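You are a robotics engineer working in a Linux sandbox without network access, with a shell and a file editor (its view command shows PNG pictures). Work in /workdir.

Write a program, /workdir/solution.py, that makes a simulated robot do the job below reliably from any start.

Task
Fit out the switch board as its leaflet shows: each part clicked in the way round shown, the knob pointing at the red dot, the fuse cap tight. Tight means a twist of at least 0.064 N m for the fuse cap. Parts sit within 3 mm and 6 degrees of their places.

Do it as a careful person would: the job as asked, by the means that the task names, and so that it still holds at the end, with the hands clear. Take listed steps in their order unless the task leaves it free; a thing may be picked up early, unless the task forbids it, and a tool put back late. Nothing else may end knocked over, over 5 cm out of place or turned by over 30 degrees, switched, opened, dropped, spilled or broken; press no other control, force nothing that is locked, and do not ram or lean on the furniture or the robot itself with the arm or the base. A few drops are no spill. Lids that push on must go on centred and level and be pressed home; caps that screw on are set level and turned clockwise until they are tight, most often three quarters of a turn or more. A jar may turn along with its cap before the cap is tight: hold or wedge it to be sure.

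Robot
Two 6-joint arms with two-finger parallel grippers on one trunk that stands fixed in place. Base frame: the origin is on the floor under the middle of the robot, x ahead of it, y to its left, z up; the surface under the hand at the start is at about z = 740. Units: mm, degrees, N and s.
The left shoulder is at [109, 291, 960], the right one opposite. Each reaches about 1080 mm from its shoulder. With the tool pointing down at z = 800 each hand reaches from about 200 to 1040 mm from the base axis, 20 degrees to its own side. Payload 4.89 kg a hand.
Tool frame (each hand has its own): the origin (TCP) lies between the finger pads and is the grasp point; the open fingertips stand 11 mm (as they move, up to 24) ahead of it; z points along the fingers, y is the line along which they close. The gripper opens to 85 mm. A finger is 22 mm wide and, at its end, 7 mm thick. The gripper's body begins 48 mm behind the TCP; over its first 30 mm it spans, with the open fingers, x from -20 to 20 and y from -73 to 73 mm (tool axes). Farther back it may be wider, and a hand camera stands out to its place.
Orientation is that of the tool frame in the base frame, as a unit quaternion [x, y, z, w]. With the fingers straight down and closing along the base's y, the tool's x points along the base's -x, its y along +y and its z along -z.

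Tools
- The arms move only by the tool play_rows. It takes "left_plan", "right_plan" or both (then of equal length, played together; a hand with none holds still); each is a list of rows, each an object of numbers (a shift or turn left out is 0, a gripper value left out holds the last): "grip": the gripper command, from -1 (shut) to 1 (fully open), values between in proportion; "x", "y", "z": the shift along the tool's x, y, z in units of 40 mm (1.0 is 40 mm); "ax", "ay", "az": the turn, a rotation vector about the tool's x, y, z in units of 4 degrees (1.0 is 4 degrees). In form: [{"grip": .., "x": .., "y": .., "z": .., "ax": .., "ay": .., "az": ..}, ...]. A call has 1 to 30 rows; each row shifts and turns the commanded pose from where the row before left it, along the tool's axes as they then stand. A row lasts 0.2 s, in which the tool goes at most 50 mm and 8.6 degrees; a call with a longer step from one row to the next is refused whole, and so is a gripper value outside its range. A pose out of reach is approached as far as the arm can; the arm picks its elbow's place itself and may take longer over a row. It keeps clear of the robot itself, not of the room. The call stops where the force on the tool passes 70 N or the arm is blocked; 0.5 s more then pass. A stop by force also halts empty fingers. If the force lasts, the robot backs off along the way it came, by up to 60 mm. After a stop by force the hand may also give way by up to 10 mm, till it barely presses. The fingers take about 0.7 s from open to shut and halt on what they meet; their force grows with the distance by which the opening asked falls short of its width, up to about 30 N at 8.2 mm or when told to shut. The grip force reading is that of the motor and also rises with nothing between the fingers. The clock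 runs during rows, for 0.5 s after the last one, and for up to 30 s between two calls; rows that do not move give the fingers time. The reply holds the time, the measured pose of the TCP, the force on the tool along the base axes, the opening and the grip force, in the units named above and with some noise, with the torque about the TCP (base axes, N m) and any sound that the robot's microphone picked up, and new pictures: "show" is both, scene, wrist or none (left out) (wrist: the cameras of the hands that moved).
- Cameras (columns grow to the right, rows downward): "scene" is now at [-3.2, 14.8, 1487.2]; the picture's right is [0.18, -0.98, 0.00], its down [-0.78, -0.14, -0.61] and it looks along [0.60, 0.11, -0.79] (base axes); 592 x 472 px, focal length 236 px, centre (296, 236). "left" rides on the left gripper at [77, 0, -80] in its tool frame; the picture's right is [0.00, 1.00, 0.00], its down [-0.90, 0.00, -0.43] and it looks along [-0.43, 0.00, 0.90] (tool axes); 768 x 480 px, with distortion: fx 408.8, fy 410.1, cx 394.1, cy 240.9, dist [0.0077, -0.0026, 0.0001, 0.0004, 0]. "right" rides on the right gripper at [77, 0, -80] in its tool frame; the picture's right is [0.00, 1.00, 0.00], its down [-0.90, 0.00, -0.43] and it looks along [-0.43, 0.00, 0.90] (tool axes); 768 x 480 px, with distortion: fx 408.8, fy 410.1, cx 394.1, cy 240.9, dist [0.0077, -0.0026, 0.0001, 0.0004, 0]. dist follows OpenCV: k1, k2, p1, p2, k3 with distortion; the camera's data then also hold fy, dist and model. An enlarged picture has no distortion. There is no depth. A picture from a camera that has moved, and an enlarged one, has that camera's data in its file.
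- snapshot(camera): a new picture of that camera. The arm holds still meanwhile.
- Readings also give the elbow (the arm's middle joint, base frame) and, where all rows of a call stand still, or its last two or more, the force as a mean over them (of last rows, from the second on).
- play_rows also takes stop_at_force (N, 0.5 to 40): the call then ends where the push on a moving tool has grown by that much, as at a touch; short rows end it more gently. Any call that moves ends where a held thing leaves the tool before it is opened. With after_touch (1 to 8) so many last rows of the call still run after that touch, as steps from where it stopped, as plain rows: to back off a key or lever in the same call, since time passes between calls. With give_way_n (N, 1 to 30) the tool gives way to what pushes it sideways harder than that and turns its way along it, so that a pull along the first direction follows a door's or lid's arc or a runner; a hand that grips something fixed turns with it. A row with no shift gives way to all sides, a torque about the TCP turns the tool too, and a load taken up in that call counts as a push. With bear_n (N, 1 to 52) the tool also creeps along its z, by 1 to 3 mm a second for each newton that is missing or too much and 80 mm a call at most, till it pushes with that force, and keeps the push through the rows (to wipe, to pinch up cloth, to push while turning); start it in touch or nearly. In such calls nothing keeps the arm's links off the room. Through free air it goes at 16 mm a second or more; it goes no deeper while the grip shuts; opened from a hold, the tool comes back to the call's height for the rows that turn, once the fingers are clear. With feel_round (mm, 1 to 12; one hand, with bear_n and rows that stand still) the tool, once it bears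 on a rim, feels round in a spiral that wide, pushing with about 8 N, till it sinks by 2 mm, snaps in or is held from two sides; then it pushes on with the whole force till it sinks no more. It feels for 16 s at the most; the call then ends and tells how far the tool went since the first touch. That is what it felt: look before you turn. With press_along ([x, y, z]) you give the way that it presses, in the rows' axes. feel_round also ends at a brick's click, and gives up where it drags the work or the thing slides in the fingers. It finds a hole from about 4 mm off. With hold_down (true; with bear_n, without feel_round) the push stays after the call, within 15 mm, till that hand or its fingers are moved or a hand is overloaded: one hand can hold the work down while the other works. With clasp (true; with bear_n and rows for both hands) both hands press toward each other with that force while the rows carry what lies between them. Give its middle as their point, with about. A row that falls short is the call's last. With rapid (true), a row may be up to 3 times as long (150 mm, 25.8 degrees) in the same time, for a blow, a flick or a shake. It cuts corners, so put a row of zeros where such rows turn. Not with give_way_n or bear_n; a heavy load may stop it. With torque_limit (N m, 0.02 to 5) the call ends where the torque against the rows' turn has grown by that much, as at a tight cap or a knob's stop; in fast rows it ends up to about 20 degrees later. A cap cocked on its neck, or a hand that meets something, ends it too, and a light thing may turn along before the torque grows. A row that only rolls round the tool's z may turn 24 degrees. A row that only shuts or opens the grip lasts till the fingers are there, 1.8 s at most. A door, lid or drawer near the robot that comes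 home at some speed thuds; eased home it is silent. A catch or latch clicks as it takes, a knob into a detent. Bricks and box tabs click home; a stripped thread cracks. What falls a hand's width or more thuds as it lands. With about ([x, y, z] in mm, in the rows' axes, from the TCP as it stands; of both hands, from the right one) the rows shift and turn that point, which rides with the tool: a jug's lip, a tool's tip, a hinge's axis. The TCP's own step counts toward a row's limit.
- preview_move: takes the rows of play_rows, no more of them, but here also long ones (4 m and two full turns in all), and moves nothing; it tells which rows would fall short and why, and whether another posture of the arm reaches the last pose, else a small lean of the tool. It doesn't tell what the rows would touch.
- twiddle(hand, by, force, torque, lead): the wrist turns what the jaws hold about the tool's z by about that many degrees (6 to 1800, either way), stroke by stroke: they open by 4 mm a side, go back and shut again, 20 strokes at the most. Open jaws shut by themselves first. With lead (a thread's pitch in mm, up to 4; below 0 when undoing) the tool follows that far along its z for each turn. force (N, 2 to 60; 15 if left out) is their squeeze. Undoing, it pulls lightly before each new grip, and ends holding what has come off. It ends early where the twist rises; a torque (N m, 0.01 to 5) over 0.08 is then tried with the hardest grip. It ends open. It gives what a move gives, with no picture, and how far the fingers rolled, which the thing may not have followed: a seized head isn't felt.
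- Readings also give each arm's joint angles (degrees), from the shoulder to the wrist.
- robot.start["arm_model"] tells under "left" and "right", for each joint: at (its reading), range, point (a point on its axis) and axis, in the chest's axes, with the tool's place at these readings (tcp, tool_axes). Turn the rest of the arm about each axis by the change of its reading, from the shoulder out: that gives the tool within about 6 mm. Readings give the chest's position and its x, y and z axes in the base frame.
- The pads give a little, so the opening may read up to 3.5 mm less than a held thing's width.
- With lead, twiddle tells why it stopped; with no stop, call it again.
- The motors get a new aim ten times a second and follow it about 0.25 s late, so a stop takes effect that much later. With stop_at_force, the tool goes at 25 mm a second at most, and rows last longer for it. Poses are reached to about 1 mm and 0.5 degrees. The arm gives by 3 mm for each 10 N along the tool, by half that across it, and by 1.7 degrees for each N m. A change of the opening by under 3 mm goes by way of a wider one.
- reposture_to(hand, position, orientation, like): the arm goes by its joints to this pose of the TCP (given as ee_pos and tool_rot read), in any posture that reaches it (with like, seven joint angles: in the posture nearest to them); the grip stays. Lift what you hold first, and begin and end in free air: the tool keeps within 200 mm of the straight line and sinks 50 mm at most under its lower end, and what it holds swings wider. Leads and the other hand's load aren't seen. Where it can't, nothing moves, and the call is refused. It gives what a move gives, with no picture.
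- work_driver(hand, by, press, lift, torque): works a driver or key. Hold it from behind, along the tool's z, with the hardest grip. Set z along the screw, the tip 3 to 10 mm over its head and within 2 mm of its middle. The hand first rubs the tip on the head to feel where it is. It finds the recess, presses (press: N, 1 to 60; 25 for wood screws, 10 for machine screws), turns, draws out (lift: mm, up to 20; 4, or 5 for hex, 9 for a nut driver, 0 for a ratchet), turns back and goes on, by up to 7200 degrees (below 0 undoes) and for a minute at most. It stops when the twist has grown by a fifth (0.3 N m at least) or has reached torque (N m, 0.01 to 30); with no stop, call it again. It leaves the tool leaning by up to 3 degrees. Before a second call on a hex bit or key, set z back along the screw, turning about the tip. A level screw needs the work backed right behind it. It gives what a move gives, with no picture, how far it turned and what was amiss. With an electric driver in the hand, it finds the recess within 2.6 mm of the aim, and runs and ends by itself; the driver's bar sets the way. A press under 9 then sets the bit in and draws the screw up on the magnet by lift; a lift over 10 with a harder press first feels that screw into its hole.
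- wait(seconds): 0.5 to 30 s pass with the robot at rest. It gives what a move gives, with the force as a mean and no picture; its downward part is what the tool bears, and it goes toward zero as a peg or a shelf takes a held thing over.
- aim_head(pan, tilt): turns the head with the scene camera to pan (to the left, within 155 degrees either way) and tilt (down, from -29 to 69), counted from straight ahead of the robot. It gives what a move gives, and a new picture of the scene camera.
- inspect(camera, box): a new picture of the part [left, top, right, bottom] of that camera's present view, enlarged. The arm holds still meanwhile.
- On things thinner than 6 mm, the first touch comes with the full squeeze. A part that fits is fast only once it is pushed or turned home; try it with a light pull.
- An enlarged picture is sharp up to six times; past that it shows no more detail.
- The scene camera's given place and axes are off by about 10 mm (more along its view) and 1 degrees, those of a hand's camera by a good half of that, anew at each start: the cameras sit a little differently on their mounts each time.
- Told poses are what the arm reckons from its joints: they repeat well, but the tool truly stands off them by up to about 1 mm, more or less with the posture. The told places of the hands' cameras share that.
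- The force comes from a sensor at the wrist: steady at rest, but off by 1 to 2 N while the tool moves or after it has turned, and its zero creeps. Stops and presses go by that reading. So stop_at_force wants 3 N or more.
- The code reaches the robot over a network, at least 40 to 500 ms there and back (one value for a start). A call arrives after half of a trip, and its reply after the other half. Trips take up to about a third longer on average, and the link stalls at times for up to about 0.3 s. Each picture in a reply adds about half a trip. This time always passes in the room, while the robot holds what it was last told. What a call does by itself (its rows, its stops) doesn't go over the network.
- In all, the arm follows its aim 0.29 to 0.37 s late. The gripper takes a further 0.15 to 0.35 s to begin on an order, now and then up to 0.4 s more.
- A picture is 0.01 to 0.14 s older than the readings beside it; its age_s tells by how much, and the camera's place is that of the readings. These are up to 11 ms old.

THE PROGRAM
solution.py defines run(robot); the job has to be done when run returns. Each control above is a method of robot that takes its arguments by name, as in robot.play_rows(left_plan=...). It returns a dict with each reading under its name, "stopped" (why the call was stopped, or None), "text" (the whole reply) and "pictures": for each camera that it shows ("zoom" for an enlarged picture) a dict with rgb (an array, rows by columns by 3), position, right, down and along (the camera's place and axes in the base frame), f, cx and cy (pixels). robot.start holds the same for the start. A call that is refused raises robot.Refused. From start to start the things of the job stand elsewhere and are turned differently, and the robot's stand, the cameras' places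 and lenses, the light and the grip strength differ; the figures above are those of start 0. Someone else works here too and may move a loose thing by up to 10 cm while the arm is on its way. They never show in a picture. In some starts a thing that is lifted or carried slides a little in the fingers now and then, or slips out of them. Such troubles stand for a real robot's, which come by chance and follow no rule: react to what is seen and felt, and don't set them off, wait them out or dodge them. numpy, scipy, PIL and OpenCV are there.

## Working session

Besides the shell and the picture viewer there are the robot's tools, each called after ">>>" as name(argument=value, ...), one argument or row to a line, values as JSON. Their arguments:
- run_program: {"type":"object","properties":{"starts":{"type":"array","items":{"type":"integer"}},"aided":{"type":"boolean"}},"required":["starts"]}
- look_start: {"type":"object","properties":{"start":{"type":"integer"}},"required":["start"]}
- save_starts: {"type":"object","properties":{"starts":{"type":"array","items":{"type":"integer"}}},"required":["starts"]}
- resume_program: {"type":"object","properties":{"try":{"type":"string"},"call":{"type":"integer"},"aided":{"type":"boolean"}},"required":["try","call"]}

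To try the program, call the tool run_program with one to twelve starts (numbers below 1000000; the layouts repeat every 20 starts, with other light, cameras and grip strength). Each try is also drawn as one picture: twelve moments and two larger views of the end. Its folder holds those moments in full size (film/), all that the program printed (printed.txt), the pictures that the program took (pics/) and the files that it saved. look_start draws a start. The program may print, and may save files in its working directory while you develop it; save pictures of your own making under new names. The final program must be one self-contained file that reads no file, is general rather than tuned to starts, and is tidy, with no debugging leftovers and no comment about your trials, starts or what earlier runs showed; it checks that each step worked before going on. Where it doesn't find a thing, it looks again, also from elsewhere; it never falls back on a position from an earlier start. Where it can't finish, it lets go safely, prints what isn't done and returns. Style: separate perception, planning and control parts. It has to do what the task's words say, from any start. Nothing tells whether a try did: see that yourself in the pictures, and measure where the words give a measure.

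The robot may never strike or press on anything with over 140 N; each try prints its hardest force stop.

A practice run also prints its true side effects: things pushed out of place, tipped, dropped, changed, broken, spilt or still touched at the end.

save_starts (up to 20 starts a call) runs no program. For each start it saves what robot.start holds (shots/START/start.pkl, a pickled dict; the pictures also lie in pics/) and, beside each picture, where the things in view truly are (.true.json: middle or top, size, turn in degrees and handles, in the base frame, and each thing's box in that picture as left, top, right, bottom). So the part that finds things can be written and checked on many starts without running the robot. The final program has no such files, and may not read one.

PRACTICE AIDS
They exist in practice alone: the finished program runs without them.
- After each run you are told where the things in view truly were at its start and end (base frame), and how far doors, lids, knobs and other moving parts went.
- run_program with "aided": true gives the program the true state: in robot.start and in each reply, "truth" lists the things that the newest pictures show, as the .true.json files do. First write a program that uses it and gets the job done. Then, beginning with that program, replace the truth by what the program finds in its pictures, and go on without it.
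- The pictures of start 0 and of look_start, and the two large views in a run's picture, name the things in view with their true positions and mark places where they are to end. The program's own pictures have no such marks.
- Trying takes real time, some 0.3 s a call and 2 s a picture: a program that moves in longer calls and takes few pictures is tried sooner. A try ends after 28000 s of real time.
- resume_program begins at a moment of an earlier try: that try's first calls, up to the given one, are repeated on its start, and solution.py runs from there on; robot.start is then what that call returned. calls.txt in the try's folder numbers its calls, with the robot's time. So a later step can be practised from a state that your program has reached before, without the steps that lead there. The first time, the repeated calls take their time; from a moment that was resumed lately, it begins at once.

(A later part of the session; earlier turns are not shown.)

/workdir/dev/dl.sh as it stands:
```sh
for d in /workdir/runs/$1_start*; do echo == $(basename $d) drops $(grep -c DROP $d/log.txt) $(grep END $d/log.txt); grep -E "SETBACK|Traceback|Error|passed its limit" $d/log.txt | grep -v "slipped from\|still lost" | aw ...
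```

>>> run_program(
  starts=[46,47,48,49,50,51],
  aided=true,
)

```text
start 46: the program ran to its end; ended at 1175 s after 492 calls; force stops 0; side effects: none; picture: runs/039_start46/film.png
truly, at the start (base frame, mm): mounting panel middle [640.0, 63.0, 768.0], turned -88.0 degrees; white fuse middle [530.0, -215.0, 760.0], turned -96.0 degrees; light switch middle [518.0, 424.0, 762.0], turned -177.0 degrees; light switch middle [540.0, 313.0, 762.0], turned -90.0 degrees; light switch middle [624.0, 367.0, 762.0], turned -90.0 degrees; light switch middle [624.0, 260.0, 762.0], turned -90.0 degrees; fan regulator middle [710.0, 385.0, 764.0], turned -90.0 degrees; fuse holder middle [635.0, 413.0, 763.0], turned -106.0 degrees; indicator lamp middle [432.0, 255.0, 757.0], turned -40.0 degrees; power switch middle [624.0, 313.0, 762.0], turned -90.0 degrees; socket module middle [710.0, 295.0, 760.0], turned -90.0 degrees; blank module middle [660.0, 519.0, 756.0], turned 50.0 degrees; fuse cap middle [494.0, -318.0, 753.0], turned 82.0 degrees; face plate middle [644.0, -197.0, 757.0], turned -98.0 degrees; regulator knob middle [515.0, -136.0, 751.0], turned 27.0 degrees; white parts tray middle [628.0, 340.0, 747.0], turned -90.0 degrees
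truly, at the end (base frame, mm): mounting panel middle [640.0, 63.0, 768.0], turned -88.0 degrees; light switch middle [675.0, 53.0, 793.0], turned -88.0 degrees; light switch middle [674.0, 98.0, 793.0], turned -88.0 degrees; light switch middle [675.0, 76.0, 793.0], turned -88.0 degrees; light switch middle [673.0, 121.0, 793.0], turned -88.0 degrees; fan regulator middle [676.0, 20.0, 795.0], turned -88.0 degrees; fuse holder middle [603.0, 118.0, 794.0], turned -88.0 degrees; indicator lamp middle [604.0, 96.0, 792.0], turned -88.0 degrees; power switch middle [605.0, 73.0, 793.0], turned -88.0 degrees; socket module middle [606.0, 40.0, 791.0], turned -88.0 degrees; blank module middle [607.0, 6.0, 791.0], turned 92.0 degrees; fuse cap middle [494.0, -318.0, 753.0], turned 82.0 degrees; face plate middle [640.0, 63.0, 801.0], turned -88.0 degrees; regulator knob middle [515.0, -136.0, 751.0], turned 27.0 degrees; green duster middle [548.0, 604.0, 753.0], its own corners [[502.0, 544.0, 746.0], [515.0, 552.0, 753.0], [489.0, 569.0, 747.0], [545.0, 537.0, 753.0]], 29% lying open; yellow cloth middle [568.0, -502.0, 759.0], its own corners [[665.0, -576.0, 741.0], [621.0, -481.0, 741.0], [455.0, -411.0, 741.0], [594.0, -498.0, 787.0]], 27% lying open
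Stopped because no fuse is to be found. Not fitted: fuse, fuse cap, regulator knob.

start 47: the program ran to its end; ended at 1315 s after 434 calls; force stops 0; side effects: none; picture: runs/039_start47/film.png
truly, at the start (base frame, mm): mounting panel middle [724.0, 70.0, 768.0], turned -92.0 degrees; white fuse middle [633.0, -225.0, 760.0], turned -90.0 degrees; light switch middle [695.0, 385.0, 762.0], turned 4.0 degrees; light switch middle [618.0, 327.0, 762.0], turned 102.0 degrees; light switch middle [805.0, 352.0, 762.0], turned 66.0 degrees; light switch middle [724.0, 260.0, 762.0], turned -90.0 degrees; fan regulator middle [532.0, 165.0, 760.0], turned 53.0 degrees; fuse holder middle [464.0, 311.0, 759.0], turned -15.0 degrees; indicator lamp middle [803.0, 534.0, 757.0], turned 34.0 degrees; power switch middle [711.0, 306.0, 762.0], turned 126.0 degrees; socket module middle [841.0, 264.0, 760.0], turned 90.0 degrees; blank module middle [780.0, 419.0, 760.0], turned -126.0 degrees; fuse cap middle [545.0, -318.0, 749.0], turned -56.0 degrees; face plate middle [802.0, -281.0, 760.0], turned -24.0 degrees; regulator knob middle [527.0, -115.0, 747.0], turned -42.0 degrees; white parts tray middle [728.0, -225.0, 749.0], turned -90.0 degrees
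truly, at the end (base frame, mm): mounting panel middle [754.0, 43.0, 768.0], turned -91.0 degrees; white fuse middle [636.0, -23.0, 743.0], turned -12.0 degrees; light switch middle [790.0, 54.0, 793.0], turned -91.0 degrees; light switch middle [790.0, 77.0, 793.0], turned -91.0 degrees; light switch middle [790.0, 99.0, 793.0], turned -91.0 degrees; light switch middle [790.0, 32.0, 793.0], turned -91.0 degrees; fan regulator middle [789.0, -2.0, 795.0], turned -91.0 degrees; fuse holder middle [720.0, 100.0, 794.0], turned -91.0 degrees; indicator lamp middle [720.0, 77.0, 792.0], turned 89.0 degrees; power switch middle [720.0, 55.0, 793.0], turned -91.0 degrees; socket module middle [719.0, 21.0, 791.0], turned -91.0 degrees; blank module middle [719.0, -13.0, 791.0], turned -91.0 degrees; fuse cap middle [545.0, -318.0, 749.0], turned -56.0 degrees; face plate middle [754.0, 43.0, 801.0], turned -91.0 degrees; regulator knob middle [527.0, -115.0, 747.0], turned -42.0 degrees; green duster middle [648.0, 604.0, 753.0], its own corners [[602.0, 544.0, 746.0], [615.0, 552.0, 753.0], [589.0, 569.0, 747.0], [645.0, 537.0, 753.0]], 29% lying open
Stopped because the fingers shut to 0.0 mm on the fuse. Not fitted: fuse, fuse cap, regulator knob.

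start 48: the program ran to its end; ended at 1154 s after 509 calls; force stops 0; side effects: none; picture: runs/039_start48/film.png
truly, at the start (base frame, mm): mounting panel middle [732.0, 7.0, 768.0], turned -93.0 degrees; white fuse middle [633.0, -275.0, 760.0], turned -90.0 degrees; light switch middle [640.0, 370.0, 762.0], turned -90.0 degrees; light switch middle [638.0, 281.0, 762.0], turned 25.0 degrees; light switch middle [750.0, 316.0, 762.0], turned -5.0 degrees; light switch middle [783.0, 200.0, 762.0], turned 157.0 degrees; fan regulator middle [656.0, 443.0, 760.0], turned -138.0 degrees; fuse holder middle [995.0, 268.0, 759.0], turned 174.0 degrees; indicator lamp middle [475.0, 151.0, 757.0], turned -92.0 degrees; power switch middle [724.0, 263.0, 762.0], turned -90.0 degrees; socket module middle [525.0, 340.0, 756.0], turned 172.0 degrees; blank module middle [554.0, 166.0, 756.0], turned -33.0 degrees; fuse cap middle [534.0, -366.0, 749.0], turned 126.0 degrees; face plate middle [842.0, -334.0, 760.0], turned -150.0 degrees; regulator knob middle [492.0, -134.0, 747.0], turned 163.0 degrees; white parts tray middle [728.0, -275.0, 749.0], turned -90.0 degrees
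truly, at the end (base frame, mm): mounting panel middle [733.0, 7.0, 768.0], turned -93.0 degrees; light switch middle [767.0, -6.0, 793.0], turned -93.0 degrees; light switch middle [770.0, 39.0, 793.0], turned -93.0 degrees; light switch middle [768.0, 17.0, 793.0], turned -93.0 degrees; light switch middle [771.0, 61.0, 793.0], turned -93.0 degrees; fan regulator middle [765.0, -40.0, 795.0], turned -93.0 degrees; fuse holder middle [700.0, 65.0, 794.0], turned -93.0 degrees; indicator lamp middle [700.0, 42.0, 792.0], turned -93.0 degrees; power switch middle [699.0, 20.0, 793.0], turned -93.0 degrees; socket module middle [696.0, -14.0, 791.0], turned -93.0 degrees; blank module middle [695.0, -47.0, 791.0], turned -93.0 degrees; fuse cap middle [700.0, 65.0, 816.0], turned -61.0 degrees; face plate middle [733.0, 7.0, 801.0], turned -93.0 degrees; regulator knob middle [765.0, -40.0, 815.0], turned -94.0 degrees; green duster middle [648.0, 554.0, 753.0], its own corners [[602.0, 494.0, 746.0], [615.0, 502.0, 753.0], [589.0, 519.0, 747.0], [645.0, 487.0, 753.0]], 29% lying open; yellow cloth middle [668.0, -552.0, 759.0], its own corners [[765.0, -626.0, 741.0], [721.0, -531.0, 741.0], [555.0, -461.0, 741.0], [694.0, -548.0, 787.0]], 27% lying open
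All parts are fitted, the fuse cap is tight and the knob points at the red dot.

start 49: the program ran to its end; ended at 1251 s after 502 calls; force stops 0; side effects: none; picture: runs/039_start49/film.png
truly, at the start (base frame, mm): mounting panel middle [634.0, -88.0, 768.0], turned -89.0 degrees; white fuse middle [502.0, -397.0, 760.0], turned -97.0 degrees; light switch middle [362.0, 195.0, 758.0], turned 134.0 degrees; light switch middle [428.0, 139.0, 758.0], turned 29.0 degrees; light switch middle [624.0, 217.0, 762.0], turned -90.0 degrees; light switch middle [600.0, 120.0, 762.0], turned 103.0 degrees; fan regulator middle [710.0, 235.0, 764.0], turned -90.0 degrees; fuse holder middle [427.0, 0.0, 759.0], turned -104.0 degrees; indicator lamp middle [662.0, 149.0, 761.0], turned 12.0 degrees; power switch middle [590.0, 169.0, 762.0], turned 110.0 degrees; socket module middle [860.0, 282.0, 756.0], turned -4.0 degrees; blank module middle [679.0, 386.0, 756.0], turned 41.0 degrees; fuse cap middle [479.0, -492.0, 753.0], turned 173.0 degrees; face plate middle [636.0, -413.0, 760.0], turned -97.0 degrees; regulator knob middle [421.0, -207.0, 747.0], turned 6.0 degrees; white parts tray middle [596.0, -408.0, 749.0], turned -97.0 degrees
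truly, at the end (base frame, mm): mounting panel middle [633.0, -88.0, 768.0], turned -90.0 degrees; light switch middle [668.0, -99.0, 793.0], turned -89.0 degrees; light switch middle [668.0, -77.0, 793.0], turned -89.0 degrees; light switch middle [668.0, -54.0, 793.0], turned -89.0 degrees; light switch middle [668.0, -32.0, 793.0], turned -90.0 degrees; fan regulator middle [669.0, -133.0, 795.0], turned -90.0 degrees; fuse holder middle [598.0, -32.0, 794.0], turned -89.0 degrees; indicator lamp middle [598.0, -55.0, 792.0], turned 90.0 degrees; power switch middle [598.0, -77.0, 793.0], turned -89.0 degrees; socket module middle [598.0, -111.0, 791.0], turned -89.0 degrees; blank module middle [599.0, -145.0, 791.0], turned 90.0 degrees; fuse cap middle [598.0, -32.0, 816.0], turned 47.0 degrees; face plate middle [633.0, -88.0, 801.0], turned -90.0 degrees; regulator knob middle [669.0, -133.0, 815.0], turned -90.0 degrees; yellow cloth middle [568.0, -652.0, 759.0], its own corners [[665.0, -726.0, 741.0], [621.0, -631.0, 741.0], [455.0, -561.0, 741.0], [594.0, -648.0, 787.0]], 27% lying open; green duster middle [548.0, 454.0, 753.0], its own corners [[502.0, 394.0, 746.0], [515.0, 402.0, 753.0], [489.0, 419.0, 747.0], [545.0, 387.0, 753.0]], 29% lying open
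All parts are fitted, the fuse cap is tight and the knob points at the red dot.

start 50: the program ran to its end; ended at 947 s after 390 calls; force stops 0; side effects: none; picture: runs/039_start50/film.png
truly, at the start (base frame, mm): mounting panel middle [778.0, 73.0, 768.0], turned -91.0 degrees; white fuse middle [685.0, -228.0, 760.0], turned -90.0 degrees; light switch middle [677.0, 421.0, 762.0], turned -168.0 degrees; light switch middle [687.0, 345.0, 762.0], turned 10.0 degrees; light switch middle [774.0, 367.0, 762.0], turned -90.0 degrees; light switch middle [774.0, 260.0, 762.0], turned -90.0 degrees; fan regulator middle [954.0, 387.0, 760.0], turned -117.0 degrees; fuse holder middle [711.0, 280.0, 763.0], turned -41.0 degrees; indicator lamp middle [514.0, 236.0, 757.0], turned -12.0 degrees; power switch middle [774.0, 313.0, 762.0], turned -90.0 degrees; socket module middle [862.0, 405.0, 760.0], turned 81.0 degrees; blank module middle [800.0, 434.0, 760.0], turned 75.0 degrees; fuse cap middle [506.0, -253.0, 749.0], turned 127.0 degrees; face plate middle [820.0, -228.0, 760.0], turned -90.0 degrees; regulator knob middle [536.0, -79.0, 747.0], turned 153.0 degrees; white parts tray middle [778.0, 340.0, 747.0], turned -90.0 degrees
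truly, at the end (base frame, mm): mounting panel middle [778.0, 73.0, 768.0], turned -91.0 degrees; white fuse middle [686.0, -198.0, 747.0], turned 177.0 degrees; light switch middle [813.0, 61.0, 793.0], turned -91.0 degrees; light switch middle [814.0, 106.0, 793.0], turned -91.0 degrees; light switch middle [813.0, 83.0, 793.0], turned -91.0 degrees; light switch middle [814.0, 128.0, 793.0], turned -91.0 degrees; fan regulator middle [812.0, 27.0, 795.0], turned -91.0 degrees; fuse holder middle [743.0, 129.0, 794.0], turned -91.0 degrees; indicator lamp middle [743.0, 107.0, 792.0], turned -90.0 degrees; power switch middle [743.0, 84.0, 793.0], turned -91.0 degrees; socket module middle [743.0, 50.0, 791.0], turned -90.0 degrees; blank module middle [743.0, 17.0, 791.0], turned 89.0 degrees; fuse cap middle [506.0, -253.0, 749.0], turned 127.0 degrees; face plate middle [778.0, 73.0, 801.0], turned -90.0 degrees; regulator knob middle [536.0, -79.0, 747.0], turned 153.0 degrees; green duster middle [698.0, 604.0, 753.0], its own corners [[652.0, 544.0, 746.0], [665.0, 552.0, 753.0], [639.0, 569.0, 747.0], [695.0, 537.0, 753.0]], 29% lying open
Stopped because the fingers shut to 0.0 mm on the fuse. Not fitted: fuse, fuse cap, regulator knob.

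start 51: the program ran to its end; ended at 1426 s after 584 calls; force stops 0; side effects: none; picture: runs/039_start51/film.png
truly, at the start (base frame, mm): mounting panel middle [531.0, 18.0, 768.0], turned -172.0 degrees; white fuse middle [533.0, -275.0, 760.0], turned -90.0 degrees; light switch middle [533.0, 442.0, 751.0], turned 86.0 degrees; light switch middle [460.0, 329.0, 758.0], turned -175.0 degrees; light switch middle [591.0, 319.0, 762.0], turned -172.0 degrees; light switch middle [604.0, 198.0, 762.0], turned -96.0 degrees; fan regulator middle [645.0, 444.0, 760.0], turned 11.0 degrees; fuse holder middle [723.0, 28.0, 759.0], turned 69.0 degrees; indicator lamp middle [647.0, 344.0, 761.0], turned -132.0 degrees; power switch middle [624.0, 263.0, 762.0], turned -90.0 degrees; socket module middle [873.0, 317.0, 756.0], turned -65.0 degrees; blank module middle [676.0, 237.0, 760.0], turned -172.0 degrees; fuse cap middle [514.0, -425.0, 749.0], turned 14.0 degrees; face plate middle [643.0, -288.0, 760.0], turned -89.0 degrees; regulator knob middle [512.0, -233.0, 751.0], turned 121.0 degrees; green duster middle [548.0, 554.0, 753.0], its own corners [[502.0, 494.0, 746.0], [515.0, 502.0, 753.0], [489.0, 519.0, 747.0], [545.0, 487.0, 753.0]], 29% lying open
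truly, at the end (base frame, mm): mounting panel middle [530.0, 19.0, 768.0], turned -172.0 degrees; light switch middle [524.0, -18.0, 793.0], turned -172.0 degrees; light switch middle [546.0, -15.0, 793.0], turned -172.0 degrees; light switch middle [569.0, -12.0, 793.0], turned -172.0 degrees; light switch middle [591.0, -9.0, 793.0], turned -172.0 degrees; fan regulator middle [491.0, -22.0, 795.0], turned -172.0 degrees; fuse holder middle [581.0, 61.0, 795.0], turned -172.0 degrees; indicator lamp middle [559.0, 58.0, 792.0], turned -172.0 degrees; power switch middle [536.0, 55.0, 793.0], turned -172.0 degrees; socket module middle [503.0, 50.0, 791.0], turned -172.0 degrees; blank module middle [470.0, 45.0, 791.0], turned -172.0 degrees; fuse cap middle [581.0, 61.0, 817.0], turned -160.0 degrees; face plate middle [530.0, 19.0, 801.0], turned -172.0 degrees; regulator knob middle [491.0, -22.0, 815.0], turned -172.0 degrees; green duster middle [548.0, 554.0, 753.0], its own corners [[502.0, 494.0, 746.0], [515.0, 502.0, 753.0], [489.0, 519.0, 747.0], [545.0, 487.0, 753.0]], 29% lying open; yellow cloth middle [568.0, -552.0, 759.0], its own corners [[665.0, -626.0, 741.0], [621.0, -531.0, 741.0], [455.0, -461.0, 741.0], [594.0, -548.0, 787.0]], 27% lying open
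All parts are fitted, the fuse cap is tight and the knob points at the red dot.
```

```bash
cd /workdir && ls dev | head -100 && bash dev/dl.sh 039 2>&1 | tail -120
```

```text
bench.py
bsum.py
build.sh
common.py
debug.py
dims.py
dl.sh
drops.py
drops2.py
drops3.py
ed.py
end.png
endsheet.py
endsheet2.py
final_036.py
fuse.png
fuse2.png
fz.py
ins.py
k102.png
knob.py
lg.sh
lib0.py
lib1.py
m.png
m1.png
m2.png
m20.png
m22.png
m30.png
miss.png
mos.py
o.png
o1.txt
o2.txt
replay.py
scenes0.png
scenes1.png
sl.py
src
src_024
src_031
src_033
src_036
st.py
sum.py
sum.txt
sv.py
t1.py
t10.py
t11.py
t12.py
t13.py
t14.py
t15.py
t16.py
t17.py
t18.py
t19.py
t2.py
t20.py
t21.py
t22.py
t23.py
t24.py
t25.py
t26.py
t3.py
t30.py
t31.py
t32.py
t33.py
t34.py
t35.py
t36.py
t37.py
t38.py
t39.py
t4.py
t40.py
t41.py
t42.py
t43.py
t44.py
t45.py
t46.py
t47.py
t48.py
t49.py
t5.py
t50.py
t51.py
t52.py
t53.py
t54.py
t55.py
t56.py
t57.py
t58.py
== 039_start46 drops 3 492 1174.6 END 11 11 0 cpu 403
365   no fuse is to be found
414   the fuse is not where it was seen [ 530.9 -215.9 759.9]
491   no fuse is to be found
491   GAVE UP no fuse is to be found
== 039_start47 drops 1 434 1314.8 END 11 11 0 cpu 658
61   the mounting panel is not where it was seen
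332   the fingers met something on their way to the fuse
379   the fingers met something on their way to the fuse
396   the fingers shut to 0.0 mm on the fuse
414   the fingers shut to 0.0 mm on the fuse
431   the fingers shut to 0.0 mm on the fuse
431   GAVE UP the fingers shut to 0.0 mm on the fuse
== 039_start48 drops 5 509 1153.7 END 14 12 0 cpu 239
389   the fuse is not where it was seen [677.8 61.5 810.2]
405   the fuse is not where it was seen [678. 61. 810.2]
421   the fuse is not where it was seen [678.1 60.7 810.2]
== 039_start49 drops 5 502 1250.9 END 14 12 0 cpu 259
== 039_start50 drops 2 390 947.0 END 11 11 0 cpu 90
291   the fingers shut to 0.0 mm on the fuse
310   the fingers shut to 0.0 mm on the fuse
329   the fingers shut to 0.0 mm on the fuse
348   the fingers shut to 0.0 mm on the fuse
367   the fingers shut to 0.0 mm on the fuse
386   the fingers shut to 0.0 mm on the fuse
386   GAVE UP the fingers shut to 0.0 mm on the fuse
== 039_start51 drops 5 584 1426.4 END 14 12 0 cpu 382
337   the fuse is not where it was seen [531.3 -31.4 811.1]
351   the fuse is not where it was seen [531.5 -31.4 811.1]
```

```bash
cd /workdir && wc -l dev/src/* && cat dev/build.sh dev/lg.sh dev/dl.sh dev/drops3.py
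```

```text
   228 dev/src/10_geometry.py
   222 dev/src/20_catalogue.py
   841 dev/src/30_perception.py
   271 dev/src/40_planning.py
   172 dev/src/50_control.py
   461 dev/src/60_job.py
  2195 total
#!/bin/bash
# build.sh [extra files...]  : joins dev/src into solution.py
cd /workdir
python3 - "$@" <<'P'
import glob,sys
s='\n\n'.join(open(f).read() for f in sorted(glob.glob('dev/src/*.py')))
for f in sys.argv[1:]: s+=open(f).read()
compile(s,'solution.py','exec'); open('solution.py','w').write(s); print(len(s.splitlines()),'lines')
P
#!/bin/bash
# lg.sh run from to [width]
awk -v a=$2 -v b=$3 '$1>=a && $1<=b' /workdir/runs/$1/log.txt | sed -E 's/ +/ /g; s/((track|find_in_hand|recognise) #[0-9]+) \(<[^>]*>/\1/; s/(identify #[0-9]+) \( \[\[[^]]*\][^]]*\]/\1/; s/plan \( <[^>]*>[^)]*\)/plan/; s/mounting panel/P/g; s/; the commanded pose is now the measured one//; s/^ ([0-9]+) [0-9.]+/\1/' | cut -c1-${4:-190}
for d in /workdir/runs/$1_start*; do echo == $(basename $d) drops $(grep -c DROP $d/log.txt) $(grep END $d/log.txt); grep -E "SETBACK|Traceback|Error|passed its limit" $d/log.txt | grep -v "slipped from\|still lost" | awk '{$2="";$3="";print}' | cut -c1-110; done


# ---- fault injection for practice: lets each round part go five times on its way to the seat
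_D={'n':{},'rng':None,'armed':False}
_play=Arm.play
def _play2(s,rows,**o):
    job=_G['job']
    if _D['rng'] is None: _D['rng']=np.random.default_rng(int(s.first_view.image.sum())%100000)
    if s.load and not o and len(rows)>5 and _D['armed'] and _D['n'].get(job.done,0)<5 and job.done==11:
        _D['n'][job.done]=_D['n'].get(job.done,0)+1; rng=_D['rng']; _D['left']=6
        k=int(rng.integers(0,len(rows)-3))
        rows=[dict(r) for r in rows]+[{} for _ in range(6)]; _log('DROP',k,len(rows))
        rows[k]['grip']=grip_command(s.width+9); rows[k+2]['grip']=-1; rows=rows[:k+4]+[{},{},{}]
    return _play(s,rows,**o)
Arm.play=_play2
_set_in=Job.set_in
def _set_in2(s,*a):
    _D['armed']=True
    try: return _set_in(s,*a)
    finally: _D['armed']=False
Job.set_in=_set_in2
def _persist2(s,action,*a,attempts):
    setback=None; _D['left']=attempts
    while _D['left']>0:
        _D['left']-=1
        try:
            if setback: s.recover(setback)
            return action(*a)
        except Setback as e:
            setback=e
            if 'to be found' in str(e): _D['left']-=3
    _log('SETBACK GAVE UP',setback)
    raise setback
    s.free_hand(s.busy)
Job.persist=_persist2
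```

```bash
cd /workdir && cat dev/src/60_job.py
```

```text
# =============================================================================
# The job
# =============================================================================

TIGHT = 0.064               # N m
THREAD_PITCH = 2.0
CLOSE, WIDE_VIEW = 210, 340  # distances from which a hand looks
PROBES = [carry(frame(yaw=137.5 * n), (0.65 * np.sqrt(n), 0, 0)) for n in range(12)]    # a spiral


class Job:
    def __init__(self, robot):
        self.sounds = []
        self.arms = {side: Arm(robot, side, self.sounds) for side in (RIGHT, LEFT)}
        self.busy = self.arms[RIGHT]    # the arm that was last sent somewhere
        self.scene = Scene()
        self.done = 0                   # how many of the steps
        self.placed = False             # whether the present step's part stands in its seat
        self.reviewed = False           # and whether it has been seen there
        self.unheard = 0                # snaps of parts that proved to be home without one
        self.surveys = 0

    # ---- moving and looking

    def travel(self, arm, goal, opening=None):
        for _ in range(3):
            route = plan_route(arm.side, arm.pose, goal, max(arm.opening, opening or 0),
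                               arm.load, self.scene.obstacles())
            if route is None:
                break
            if arm.follow(route, opening) and apart(arm.pose, goal)[0] < 12:
                if opening is not None and abs(arm.opening - opening) > 2:
                    arm.open_to(opening)
                return
        raise Setback(f"the {arm.name} arm finds no way")

    def rest(self, arm):
        if apart(arm.pose, rest_pose(arm.side))[0] > 30:
            self.travel(arm, rest_pose(arm.side))

    def go(self, arm, goal, opening=None):
        """Brings a hand to a pose, with the other one out of its way."""
        self.rest(self.arms[-arm.side])
        self.busy = arm
        self.travel(arm, goal, opening)

    def look(self, arm, thing=None):
        view = arm.look(thing)
        view.covers = self.scene.fixtures + ([arm.held] if arm.load else [])
        return view

    def look_from(self, arm, poses):
        views = []
        for pose in poses:
            self.go(arm, pose, WIDE_OPEN)
            views.append(self.look(arm))
        return views

    def look_round(self, point, distance):
        """Views of a point from several sides, by the hand that has the most of them."""
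        poses = {side: viewpoints(side, point, distance, self.scene.obstacles()) for side in self.arms}
        side = max(poses, key=lambda side: (len(poses[side]), side * point[1] + 150 * (side == self.busy.side)))
        return self.look_from(self.arms[side], poses[side])

    def survey(self):
        self.surveys += 1
        return [view for arm in self.arms.values()
                for view in self.look_from(arm, survey_poses(arm.side, self.surveys - 1))]

    def calibrate(self, arm, views):
        """Learns a hand's errors from views of the bare panel and a touch on it; gives the panel."""
        scene, camera = self.scene, arm.camera
        top = carry(scene.board.pose, (0, 0, PANEL_HEIGHT))
        far = viewpoints(arm.side, top + (0, arm.side * 130, 0), 380, scene.obstacles())
        near = viewpoints(arm.side, top, CLOSE, scene.obstacles())
        views += self.look_from(arm, far[::-1] + near)
        own = [view for view in views if view.camera is camera]
        panel = calibrate(camera, own, find_panel(Plan(own, *scene.area, 4)) or scene.board, 24)
        if panel:
            touch = hand_pose(carry(panel.pose, (0, 0, PANEL_HEIGHT + fingertip_reach(0))), arm.yaw)
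            self.go(arm, shift(z=22) @ touch, 0)
            if arm.feel(shift(z=-8) @ touch, 5) and abs(arm.pose[2, 3] - touch[2, 3]) < 5:
                camera.level = shift(z=touch[2, 3] - arm.pose[2, 3]) @ camera.level
            panel = calibrate(camera, own, panel, 8)
        if not panel:
            raise Setback("the mounting panel is not to be seen")
        return panel

    def get_bearings(self):
        scene, views = self.scene, self.survey()
        scene.leaflet = find_leaflet(views)
        scene.board = find_panel(Plan(views, *scene.area, 4))
        if not scene.board:
            raise Setback("the mounting panel is not to be seen")
        for side in (LEFT, RIGHT):
            scene.board = self.calibrate(self.arms[side], views)
        scene.leaflet = find_leaflet(views)
        scene.find_plate(views)
        scene.find_trays(views)
        scene.find_parts(views, self.wanted, *scene.area)

    # ---- finding parts

    @property
    def wanted(self):
        return [step.kind for step in STEPS[self.done:]]

    def search(self, views, point, span, floors, least):
        """Looks within a span of a point for the present part and for what lay there; gives the finds."""
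        kinds = [self.wanted[0], *(part.kind for part in self.scene.parts_near(point, 1.5 * span + 30))]
        return self.scene.find_parts(views, kinds, point[:2] - span, point[:2] + span, floors, least)

    def search_near(self, point):
        """Looks anew at the surroundings of a point, on the board as well as beside it."""
        scene, floors = self.scene, (LOW_FLOOR,)
        views = self.look_round(np.r_[point[:2], TABLE + 20], WIDE_VIEW)
        if not views:
            return
        if np.linalg.norm((point - scene.board.middle)[:2]) < 280:
            scene.find_board(views)
            floors += BOARD_FLOORS
        if self.wanted[0] is PLATE:
            scene.find_plate(views, (TABLE + 16, *floors))
        else:
            self.search(views, point, 160, floors, LIKELY)

    def inspect(self, part, least=PLAUSIBLE):
        """Replaces a doubtful part, and what lies round it, by what close views show."""
        views = self.look_round(part.middle, CLOSE)
        floors = {LOW_FLOOR, max(LOW_FLOOR, floor_under(part.middle, self.scene.fixtures) - 2)}
        for thing in self.search(views, part.middle, 55, floors, least) if views else [part]:
            thing.checked = True

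    def likeliest(self, kind):
        """The loose part that is most likely of a kind, or may turn out to be; or None."""
        def merit(part):
            better = sum(other.kind is part.kind and other.score > part.score for other in self.scene.parts)
            spare = better >= self.wanted.count(part.kind)
            if part.kind is kind:
                in_the_way = part.middle[2] > TABLE + PANEL_HEIGHT
                chance = 0.6 + min(part.score, 0.7) - 0.2 * (part.tilt > 20) + 0.5 * in_the_way
            elif PLATE in (kind, part.kind) or part.kind is FUSE:
                chance = 0
            elif may_be(part, kind):
                chance = 0.2 + min(part.score, 0.7)
            else:
                chance = 0 if part.checked else 0.25 * (part.score < SURE) + 0.25 * spare
            chance -= 0.45 * self.scene.doubts_about(part)
            return chance - np.linalg.norm(part.middle - self.scene.board.middle) / 1e4

        return max((part for part in self.scene.parts if merit(part) > 0.1), key=merit, default=None)

    def locate(self, kind):
        """A part that is fairly sure to be of a kind, or must be stood up to tell."""
        for surveyed in (False, True):
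            while part := self.likeliest(kind):
                if part.checked or kind is PLATE or (part.kind is kind and part.score >= SURE and part.tilt < 5):
                    return part
                self.inspect(part, LIKELY if surveyed else PLAUSIBLE)
            if not surveyed:
                views = self.survey()
                if kind is PLATE:
                    self.scene.find_plate(views, (LOW_FLOOR, *BOARD_FLOORS))
                self.scene.find_parts(views, self.wanted, *self.scene.area, (LOW_FLOOR, *BOARD_FLOORS))
        raise Setback(f"no {kind.name} is to be found")

    def examine(self, arm, part):
        """A part as the hand that hovers over it sees it."""
        seen = recognise(part, self.look(arm, part))
        self.scene.parts.remove(part)
        if not seen:
            self.scene.doubts.append(part.middle)
            raise Setback(f"the {part.kind.name} is not where it was seen", part.middle)
        self.scene.parts.append(seen)
        return seen

    # ---- taking parts

    def plan(self, part, step):
        """How to bring a part to its seat, or else it or a neighbour to a better place.

        Gives the transfer, and whether it leads to the seat.
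        """
        scene, hands = self.scene, {side: arm.pose for side, arm in self.arms.items()}
        if part.kind is step.kind and (part.tilt < 20 or part.kind in (FUSE, PLATE)):
            for least in (LIKELY, SURE):
                goals = seats(step, scene.board, step.caught)
                if transfer := plan_transfer(part, goals, hands, scene.obstacles(part, least)):
                    return transfer, True
        neighbours = [other for other in scene.parts_near(part.middle, 75) if other is not part]
        for thing, pitch in itertools.product((part, *neighbours[:2]), (0, 88)):
            goals = resting_places(thing.kind, scene, pitch)
            if transfer := plan_transfer(thing, goals, hands, scene.obstacles(thing), SLANTS):
                return transfer, False
        self.scene.doubts.append(part.middle)
        raise Setback(f"the fingers cannot get at the {part.kind.name}", part.middle)

    def fetch(self, step):
        """Takes a step's part in hand; gives the arm and its pose at the seat."""
        for _ in range(8):
            transfer, _ = self.plan(self.locate(step.kind), step)
            arm = self.arms[transfer.side]
            self.go(arm, transfer.pick @ shift(z=-HOVER), transfer.opening)
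            part = self.examine(arm, transfer.thing)
            if not part.checked:
                self.inspect(part)
                continue
            transfer, direct = self.plan(part, step)
            arm, hover, part = self.arms[transfer.side], transfer.pick @ shift(z=-HOVER), transfer.thing
            if max(apart(arm.pose, hover)) > 15:
                self.go(arm, hover, transfer.opening)
                transfer.thing = self.examine(arm, part)
                transfer.pick = shift(*(transfer.thing.middle - part.middle)) @ transfer.pick
            self.take(arm, transfer)
            if direct:
                self.scene.doubts.clear()
                return arm, transfer.place
            self.put_down(arm, transfer.place)
        raise Setback(f"the {step.kind.name} cannot be got hold of")

    def take(self, arm, transfer):
        part = transfer.thing
        if abs(arm.opening - transfer.opening) > 2:
            arm.open_to(transfer.opening)
        arm.move(transfer.pick @ shift(z=-28))
        for _ in range(2):
            if not arm.feel(transfer.pick, 5, stride=4):
                break
        miss = inverse(arm.pose) @ transfer.pick
        if miss[2, 3] > 2.5:
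            raise Setback(f"the fingers met something on their way to the {part.kind.name}")
        arm.grasp(Thing(part.kind, shift(miss[0, 3], 0, miss[2, 3]) @ inverse(transfer.hold)), transfer.width)
        self.scene.parts.remove(part)
        arm.move(shift(z=24) @ arm.pose, stride=10)

    def put_down(self, arm, place):
        self.go(arm, shift(z=20) @ place)
        arm.feel(shift(z=-25) @ place, 5)
        held = arm.held
        lowest = carry(held.pose, held.kind.shape.corners)[:, 2].min()
        self.scene.parts.append(Thing(held.kind, shift(z=TABLE - lowest) @ held.pose, PLAUSIBLE))
        arm.release()
        arm.back_off(HOVER)

    # ---- fitting parts

    def aim(self, arm, step):
        """The tool's pose that brings the held part onto its seat, from a look at both."""
        wide = self.look(arm)
        close = wide if step.kind is PLATE else self.look(arm, arm.held)
        load = find_in_hand(arm.load, close)
        if load.score > PLAUSIBLE:
            arm.load = load
        wide.covers = close.covers = [arm.held]
        board = confirm_board(self.scene.board, [wide, close])
        if not board:
            raise Setback("the mounting panel is not where it was seen")
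        self.scene.board = board
        goals = seats(step, board, 0) @ inverse(arm.load.pose)
        return min(goals, key=lambda goal: apart(goal, arm.pose)[1])

    def lower(self, arm, step, goal):
        """Lowers the held part as far as it goes lightly; tells whether its seat has caught it."""
        def height():
            return arm.pose[2, 3] - goal[2, 3]

        is_round = step.kind in (FUSE, CAP, KNOB)
        light, firm, stride = (4, 5, 1.5) if is_round else (6, 10, 2.5)
        arm.move(shift(z=step.mouth + 9) @ goal)
        arm.move(shift(z=step.mouth + 3) @ goal)
        arm.feel(shift(z=-3) @ goal, light, stride)
        if height() > step.caught and is_round:
            arm.wiggle()
        if height() > step.caught:
            arm.feel(shift(z=-3 - height()) @ arm.pose, firm, stride)
        return height() <= step.caught

    def set_in(self, step, arm, place):
        """Leads the held part into its seat and lets go.

        Where it lands on the rim, it tries again a little to each side.
        """
        above = step.mouth + 16
        self.go(arm, shift(z=above - step.caught) @ place)
        for offset in PROBES:
            goal = shift(*offset) @ self.aim(arm, step)
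            if self.lower(arm, step, goal):
                arm.release()
                return
            arm.move(shift(z=above) @ goal)
        raise Setback(f"the {step.kind.name} does not go in")

    def clicks_missing(self):
        """How many parts, the present one included, were not heard to snap in and stay."""
        due = sum(step.clicks for step in STEPS[:self.done + 1]) - self.unheard
        return due - self.sounds.count("snap") + self.sounds.count("pop")

    def press(self, arm, step):
        """Presses on a part's middle with shut fingers; gives how far it stands above its seat."""
        top = self.scene.board.pose @ step.seat @ shift(z=step.kind.shape.height + fingertip_reach(0))
        turns = (0, 180) if step.kind is PLATE else (0, 90, 180, 270) if step.kind in NARROW else ROUND
        goals = [top @ frame(yaw=turn) @ DOWN for turn in turns]
        goal = min(goals, key=lambda goal: (not approachable(arm.side, goal, self.scene.obstacles()),
                                            apart(goal, arm.pose)[1]))
        above = shift(z=step.caught + 6) @ goal
        if apart(arm.pose, above)[1] > 10 or np.linalg.norm((arm.pose - above)[:2, 3]) > 15:
            arm.back_off(25)
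            self.go(arm, above, 0)
        else:
            arm.back_off(max(0.0, above[2, 3] - arm.pose[2, 3]))
            arm.open_to(0)
        for force in step.force * np.array([1, 1, 1.5, 1.5]):
            arm.move(shift(z=-3) @ above)
            arm.feel(shift(z=-force / 2) @ goal, force)
            proud = arm.pose[2, 3] - goal[2, 3]
            if proud < -4 or (proud < 1 and self.clicks_missing() <= 0):
                break
            if step.kind is PLATE and proud > 2:
                arm.rub()
        arm.move(above)
        return proud

    def press_home(self, arm, step):
        if not -3 < self.press(arm, step) < (4 if step.kind is CAP else 1.5):
            raise Setback(f"the {step.kind.name} does not sit in its place")
        for earlier in reversed(STEPS[:self.done]):
            exposed = PLATE in (earlier.kind, *self.wanted)
            if exposed and self.clicks_missing() > 0 and "pop" in self.sounds:
                self.press(arm, earlier)
        if self.clicks_missing() > 0 and not self.reviewed:
            raise Setback(f"the {step.kind.name} was not heard to click")
        self.unheard += self.clicks_missing()

    def tighten(self, arm, step):
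        """Screws the cap on until it holds a twist well over what is asked."""
        def over_cap(height):
            return hand_pose(carry(self.scene.board.pose @ step.seat, (0, 0, height + fingertip_reach(19))), arm.yaw)

        turned = 0.0
        arm.open_to(29)
        for _ in range(4):
            arm.move(over_cap(14))
            arm.move(over_cap(7.5))
            angle, met = arm.screw(2 * TIGHT, THREAD_PITCH)
            turned += angle
            arm.move(over_cap(5) @ frame(yaw=-12))
            if met and turned > 180 and arm.holds_twist(1.7 * TIGHT):
                arm.back_off(25)
                return
        raise Setback("the fuse cap does not get tight")

    def check_pointer(self, arm, step):
        """Makes sure that the knob points at the red dot."""
        arm.open_to(WIDE_OPEN)
        arm.back_off(20)
        views = [self.look(arm), self.look(arm, Thing(KNOB, self.scene.board.pose @ step.seat))]
        seat = track(self.scene.board, views).pose @ step.seat
        knob = identify(FAMILY[KNOB], seat, views[1:])
        if knob and knob.score > PLAUSIBLE:
            if apart(knob.pose, seat)[1] > 3.5:
                raise Setback("the knob does not point at the red dot")
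        elif not self.reviewed:
            raise Setback("the knob's pointer is not to be seen")

    def fit_part(self, step):
        if not self.placed:
            self.set_in(step, *self.fetch(step))
            self.placed = True
        self.press_home(self.busy, step)
        if step.kind is CAP:
            self.tighten(self.busy, step)
        if step.kind is KNOB:
            self.check_pointer(self.busy, step)

    # ---- the whole

    def free_hand(self, arm):
        """Puts down what a hand holds, or lets go of what it touches."""
        if arm.load:
            for pitch, rise in itertools.product((0, 88), (1, 5, 15)):
                goals = shift(z=rise) @ resting_places(arm.load.kind, self.scene, pitch)
                _, place = plan_placing(arm.side, arm.pose, inverse(arm.load.pose), arm.width, goals,
                                        self.scene.obstacles())
                if place is not None:
                    self.put_down(arm, place)
                    return
        if arm.squeezing:
            arm.release()
        if arm.fingertips[2] < TRAVEL_HEIGHT:
            arm.back_off(30)

    def look_at_seat(self, step):
        """Close views of a step's seat, wherever the board has got to."""
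        scene = self.scene
        for look_wider in (lambda: self.look_round(scene.board.middle, WIDE_VIEW), self.survey, None):
            views = self.look_round(carry(scene.board.pose @ step.seat, step.kind.shape.middle), CLOSE)
            if scene.confirm_board(views) or not look_wider:
                return views
            scene.find_board(look_wider())

    def review_seat(self, step):
        """Looks whether a step's part is in or by its seat, and decides whether it may stay there."""
        scene, views = self.scene, self.look_at_seat(step)
        for view in views:
            view.covers = [scene.board]
        part = find_in_seat(step, scene.board, views) if views else None
        stays = step.kind in (PLATE, FUSE, CAP) or not self.reviewed
        seated = Thing(step.kind, scene.board.pose @ step.seat)
        self.placed = bool(part) and stays and alike(part, seated)
        self.reviewed = self.placed
        if part and not self.placed:
            scene.parts.append(Thing(part.kind, part.pose, checked=True))
        if views and not part and step.kind is not PLATE:
            return bool(self.search(views, seated.middle, 70, BOARD_FLOORS, SURE))
        return bool(part)

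    def recover(self, setback):
        """Frees the hand and looks at the place where things went wrong."""
        point = self.busy.fingertips if setback.place is None else setback.place
        self.free_hand(self.busy)
        if len(self.scene.bare):
            step = STEPS[self.done]
            at_seat = np.linalg.norm(point[:2] - (self.scene.board.pose @ step.seat)[:2, 3]) < setback.span
            if not ((self.placed or at_seat) and self.review_seat(step)):
                self.search_near(point)

    def persist(self, action, *arguments, attempts):
        setback = None
        for _ in range(attempts):
            try:
                if setback:
                    print(f"Looking again because {setback}.")
                    self.recover(setback)
                return action(*arguments)
            except Setback as latest:
                setback = latest
        raise setback

    def carry_out(self):
        self.persist(self.get_bearings, attempts=3)
        for step in STEPS:
            self.persist(self.fit_part, step, attempts=7)
            self.done, self.placed, self.reviewed = self.done + 1, False, False
            self.scene.board = Thing(board_after(self.done), self.scene.board.pose)

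    def withdraw(self):
        for arm in (self.busy, self.arms[-self.busy.side]):
            for action in (self.free_hand, self.rest):
                with contextlib.suppress(Setback):
                    action(arm)


def run(robot):
    job = Job(robot)
    try:
        job.carry_out()
        print("All parts are fitted, the fuse cap is tight and the knob points at the red dot.")
    except Setback as setback:
        print(f"Stopped because {setback}. Not fitted: {', '.join(kind.name for kind in job.wanted)}.")
    finally:
        job.withdraw()
```

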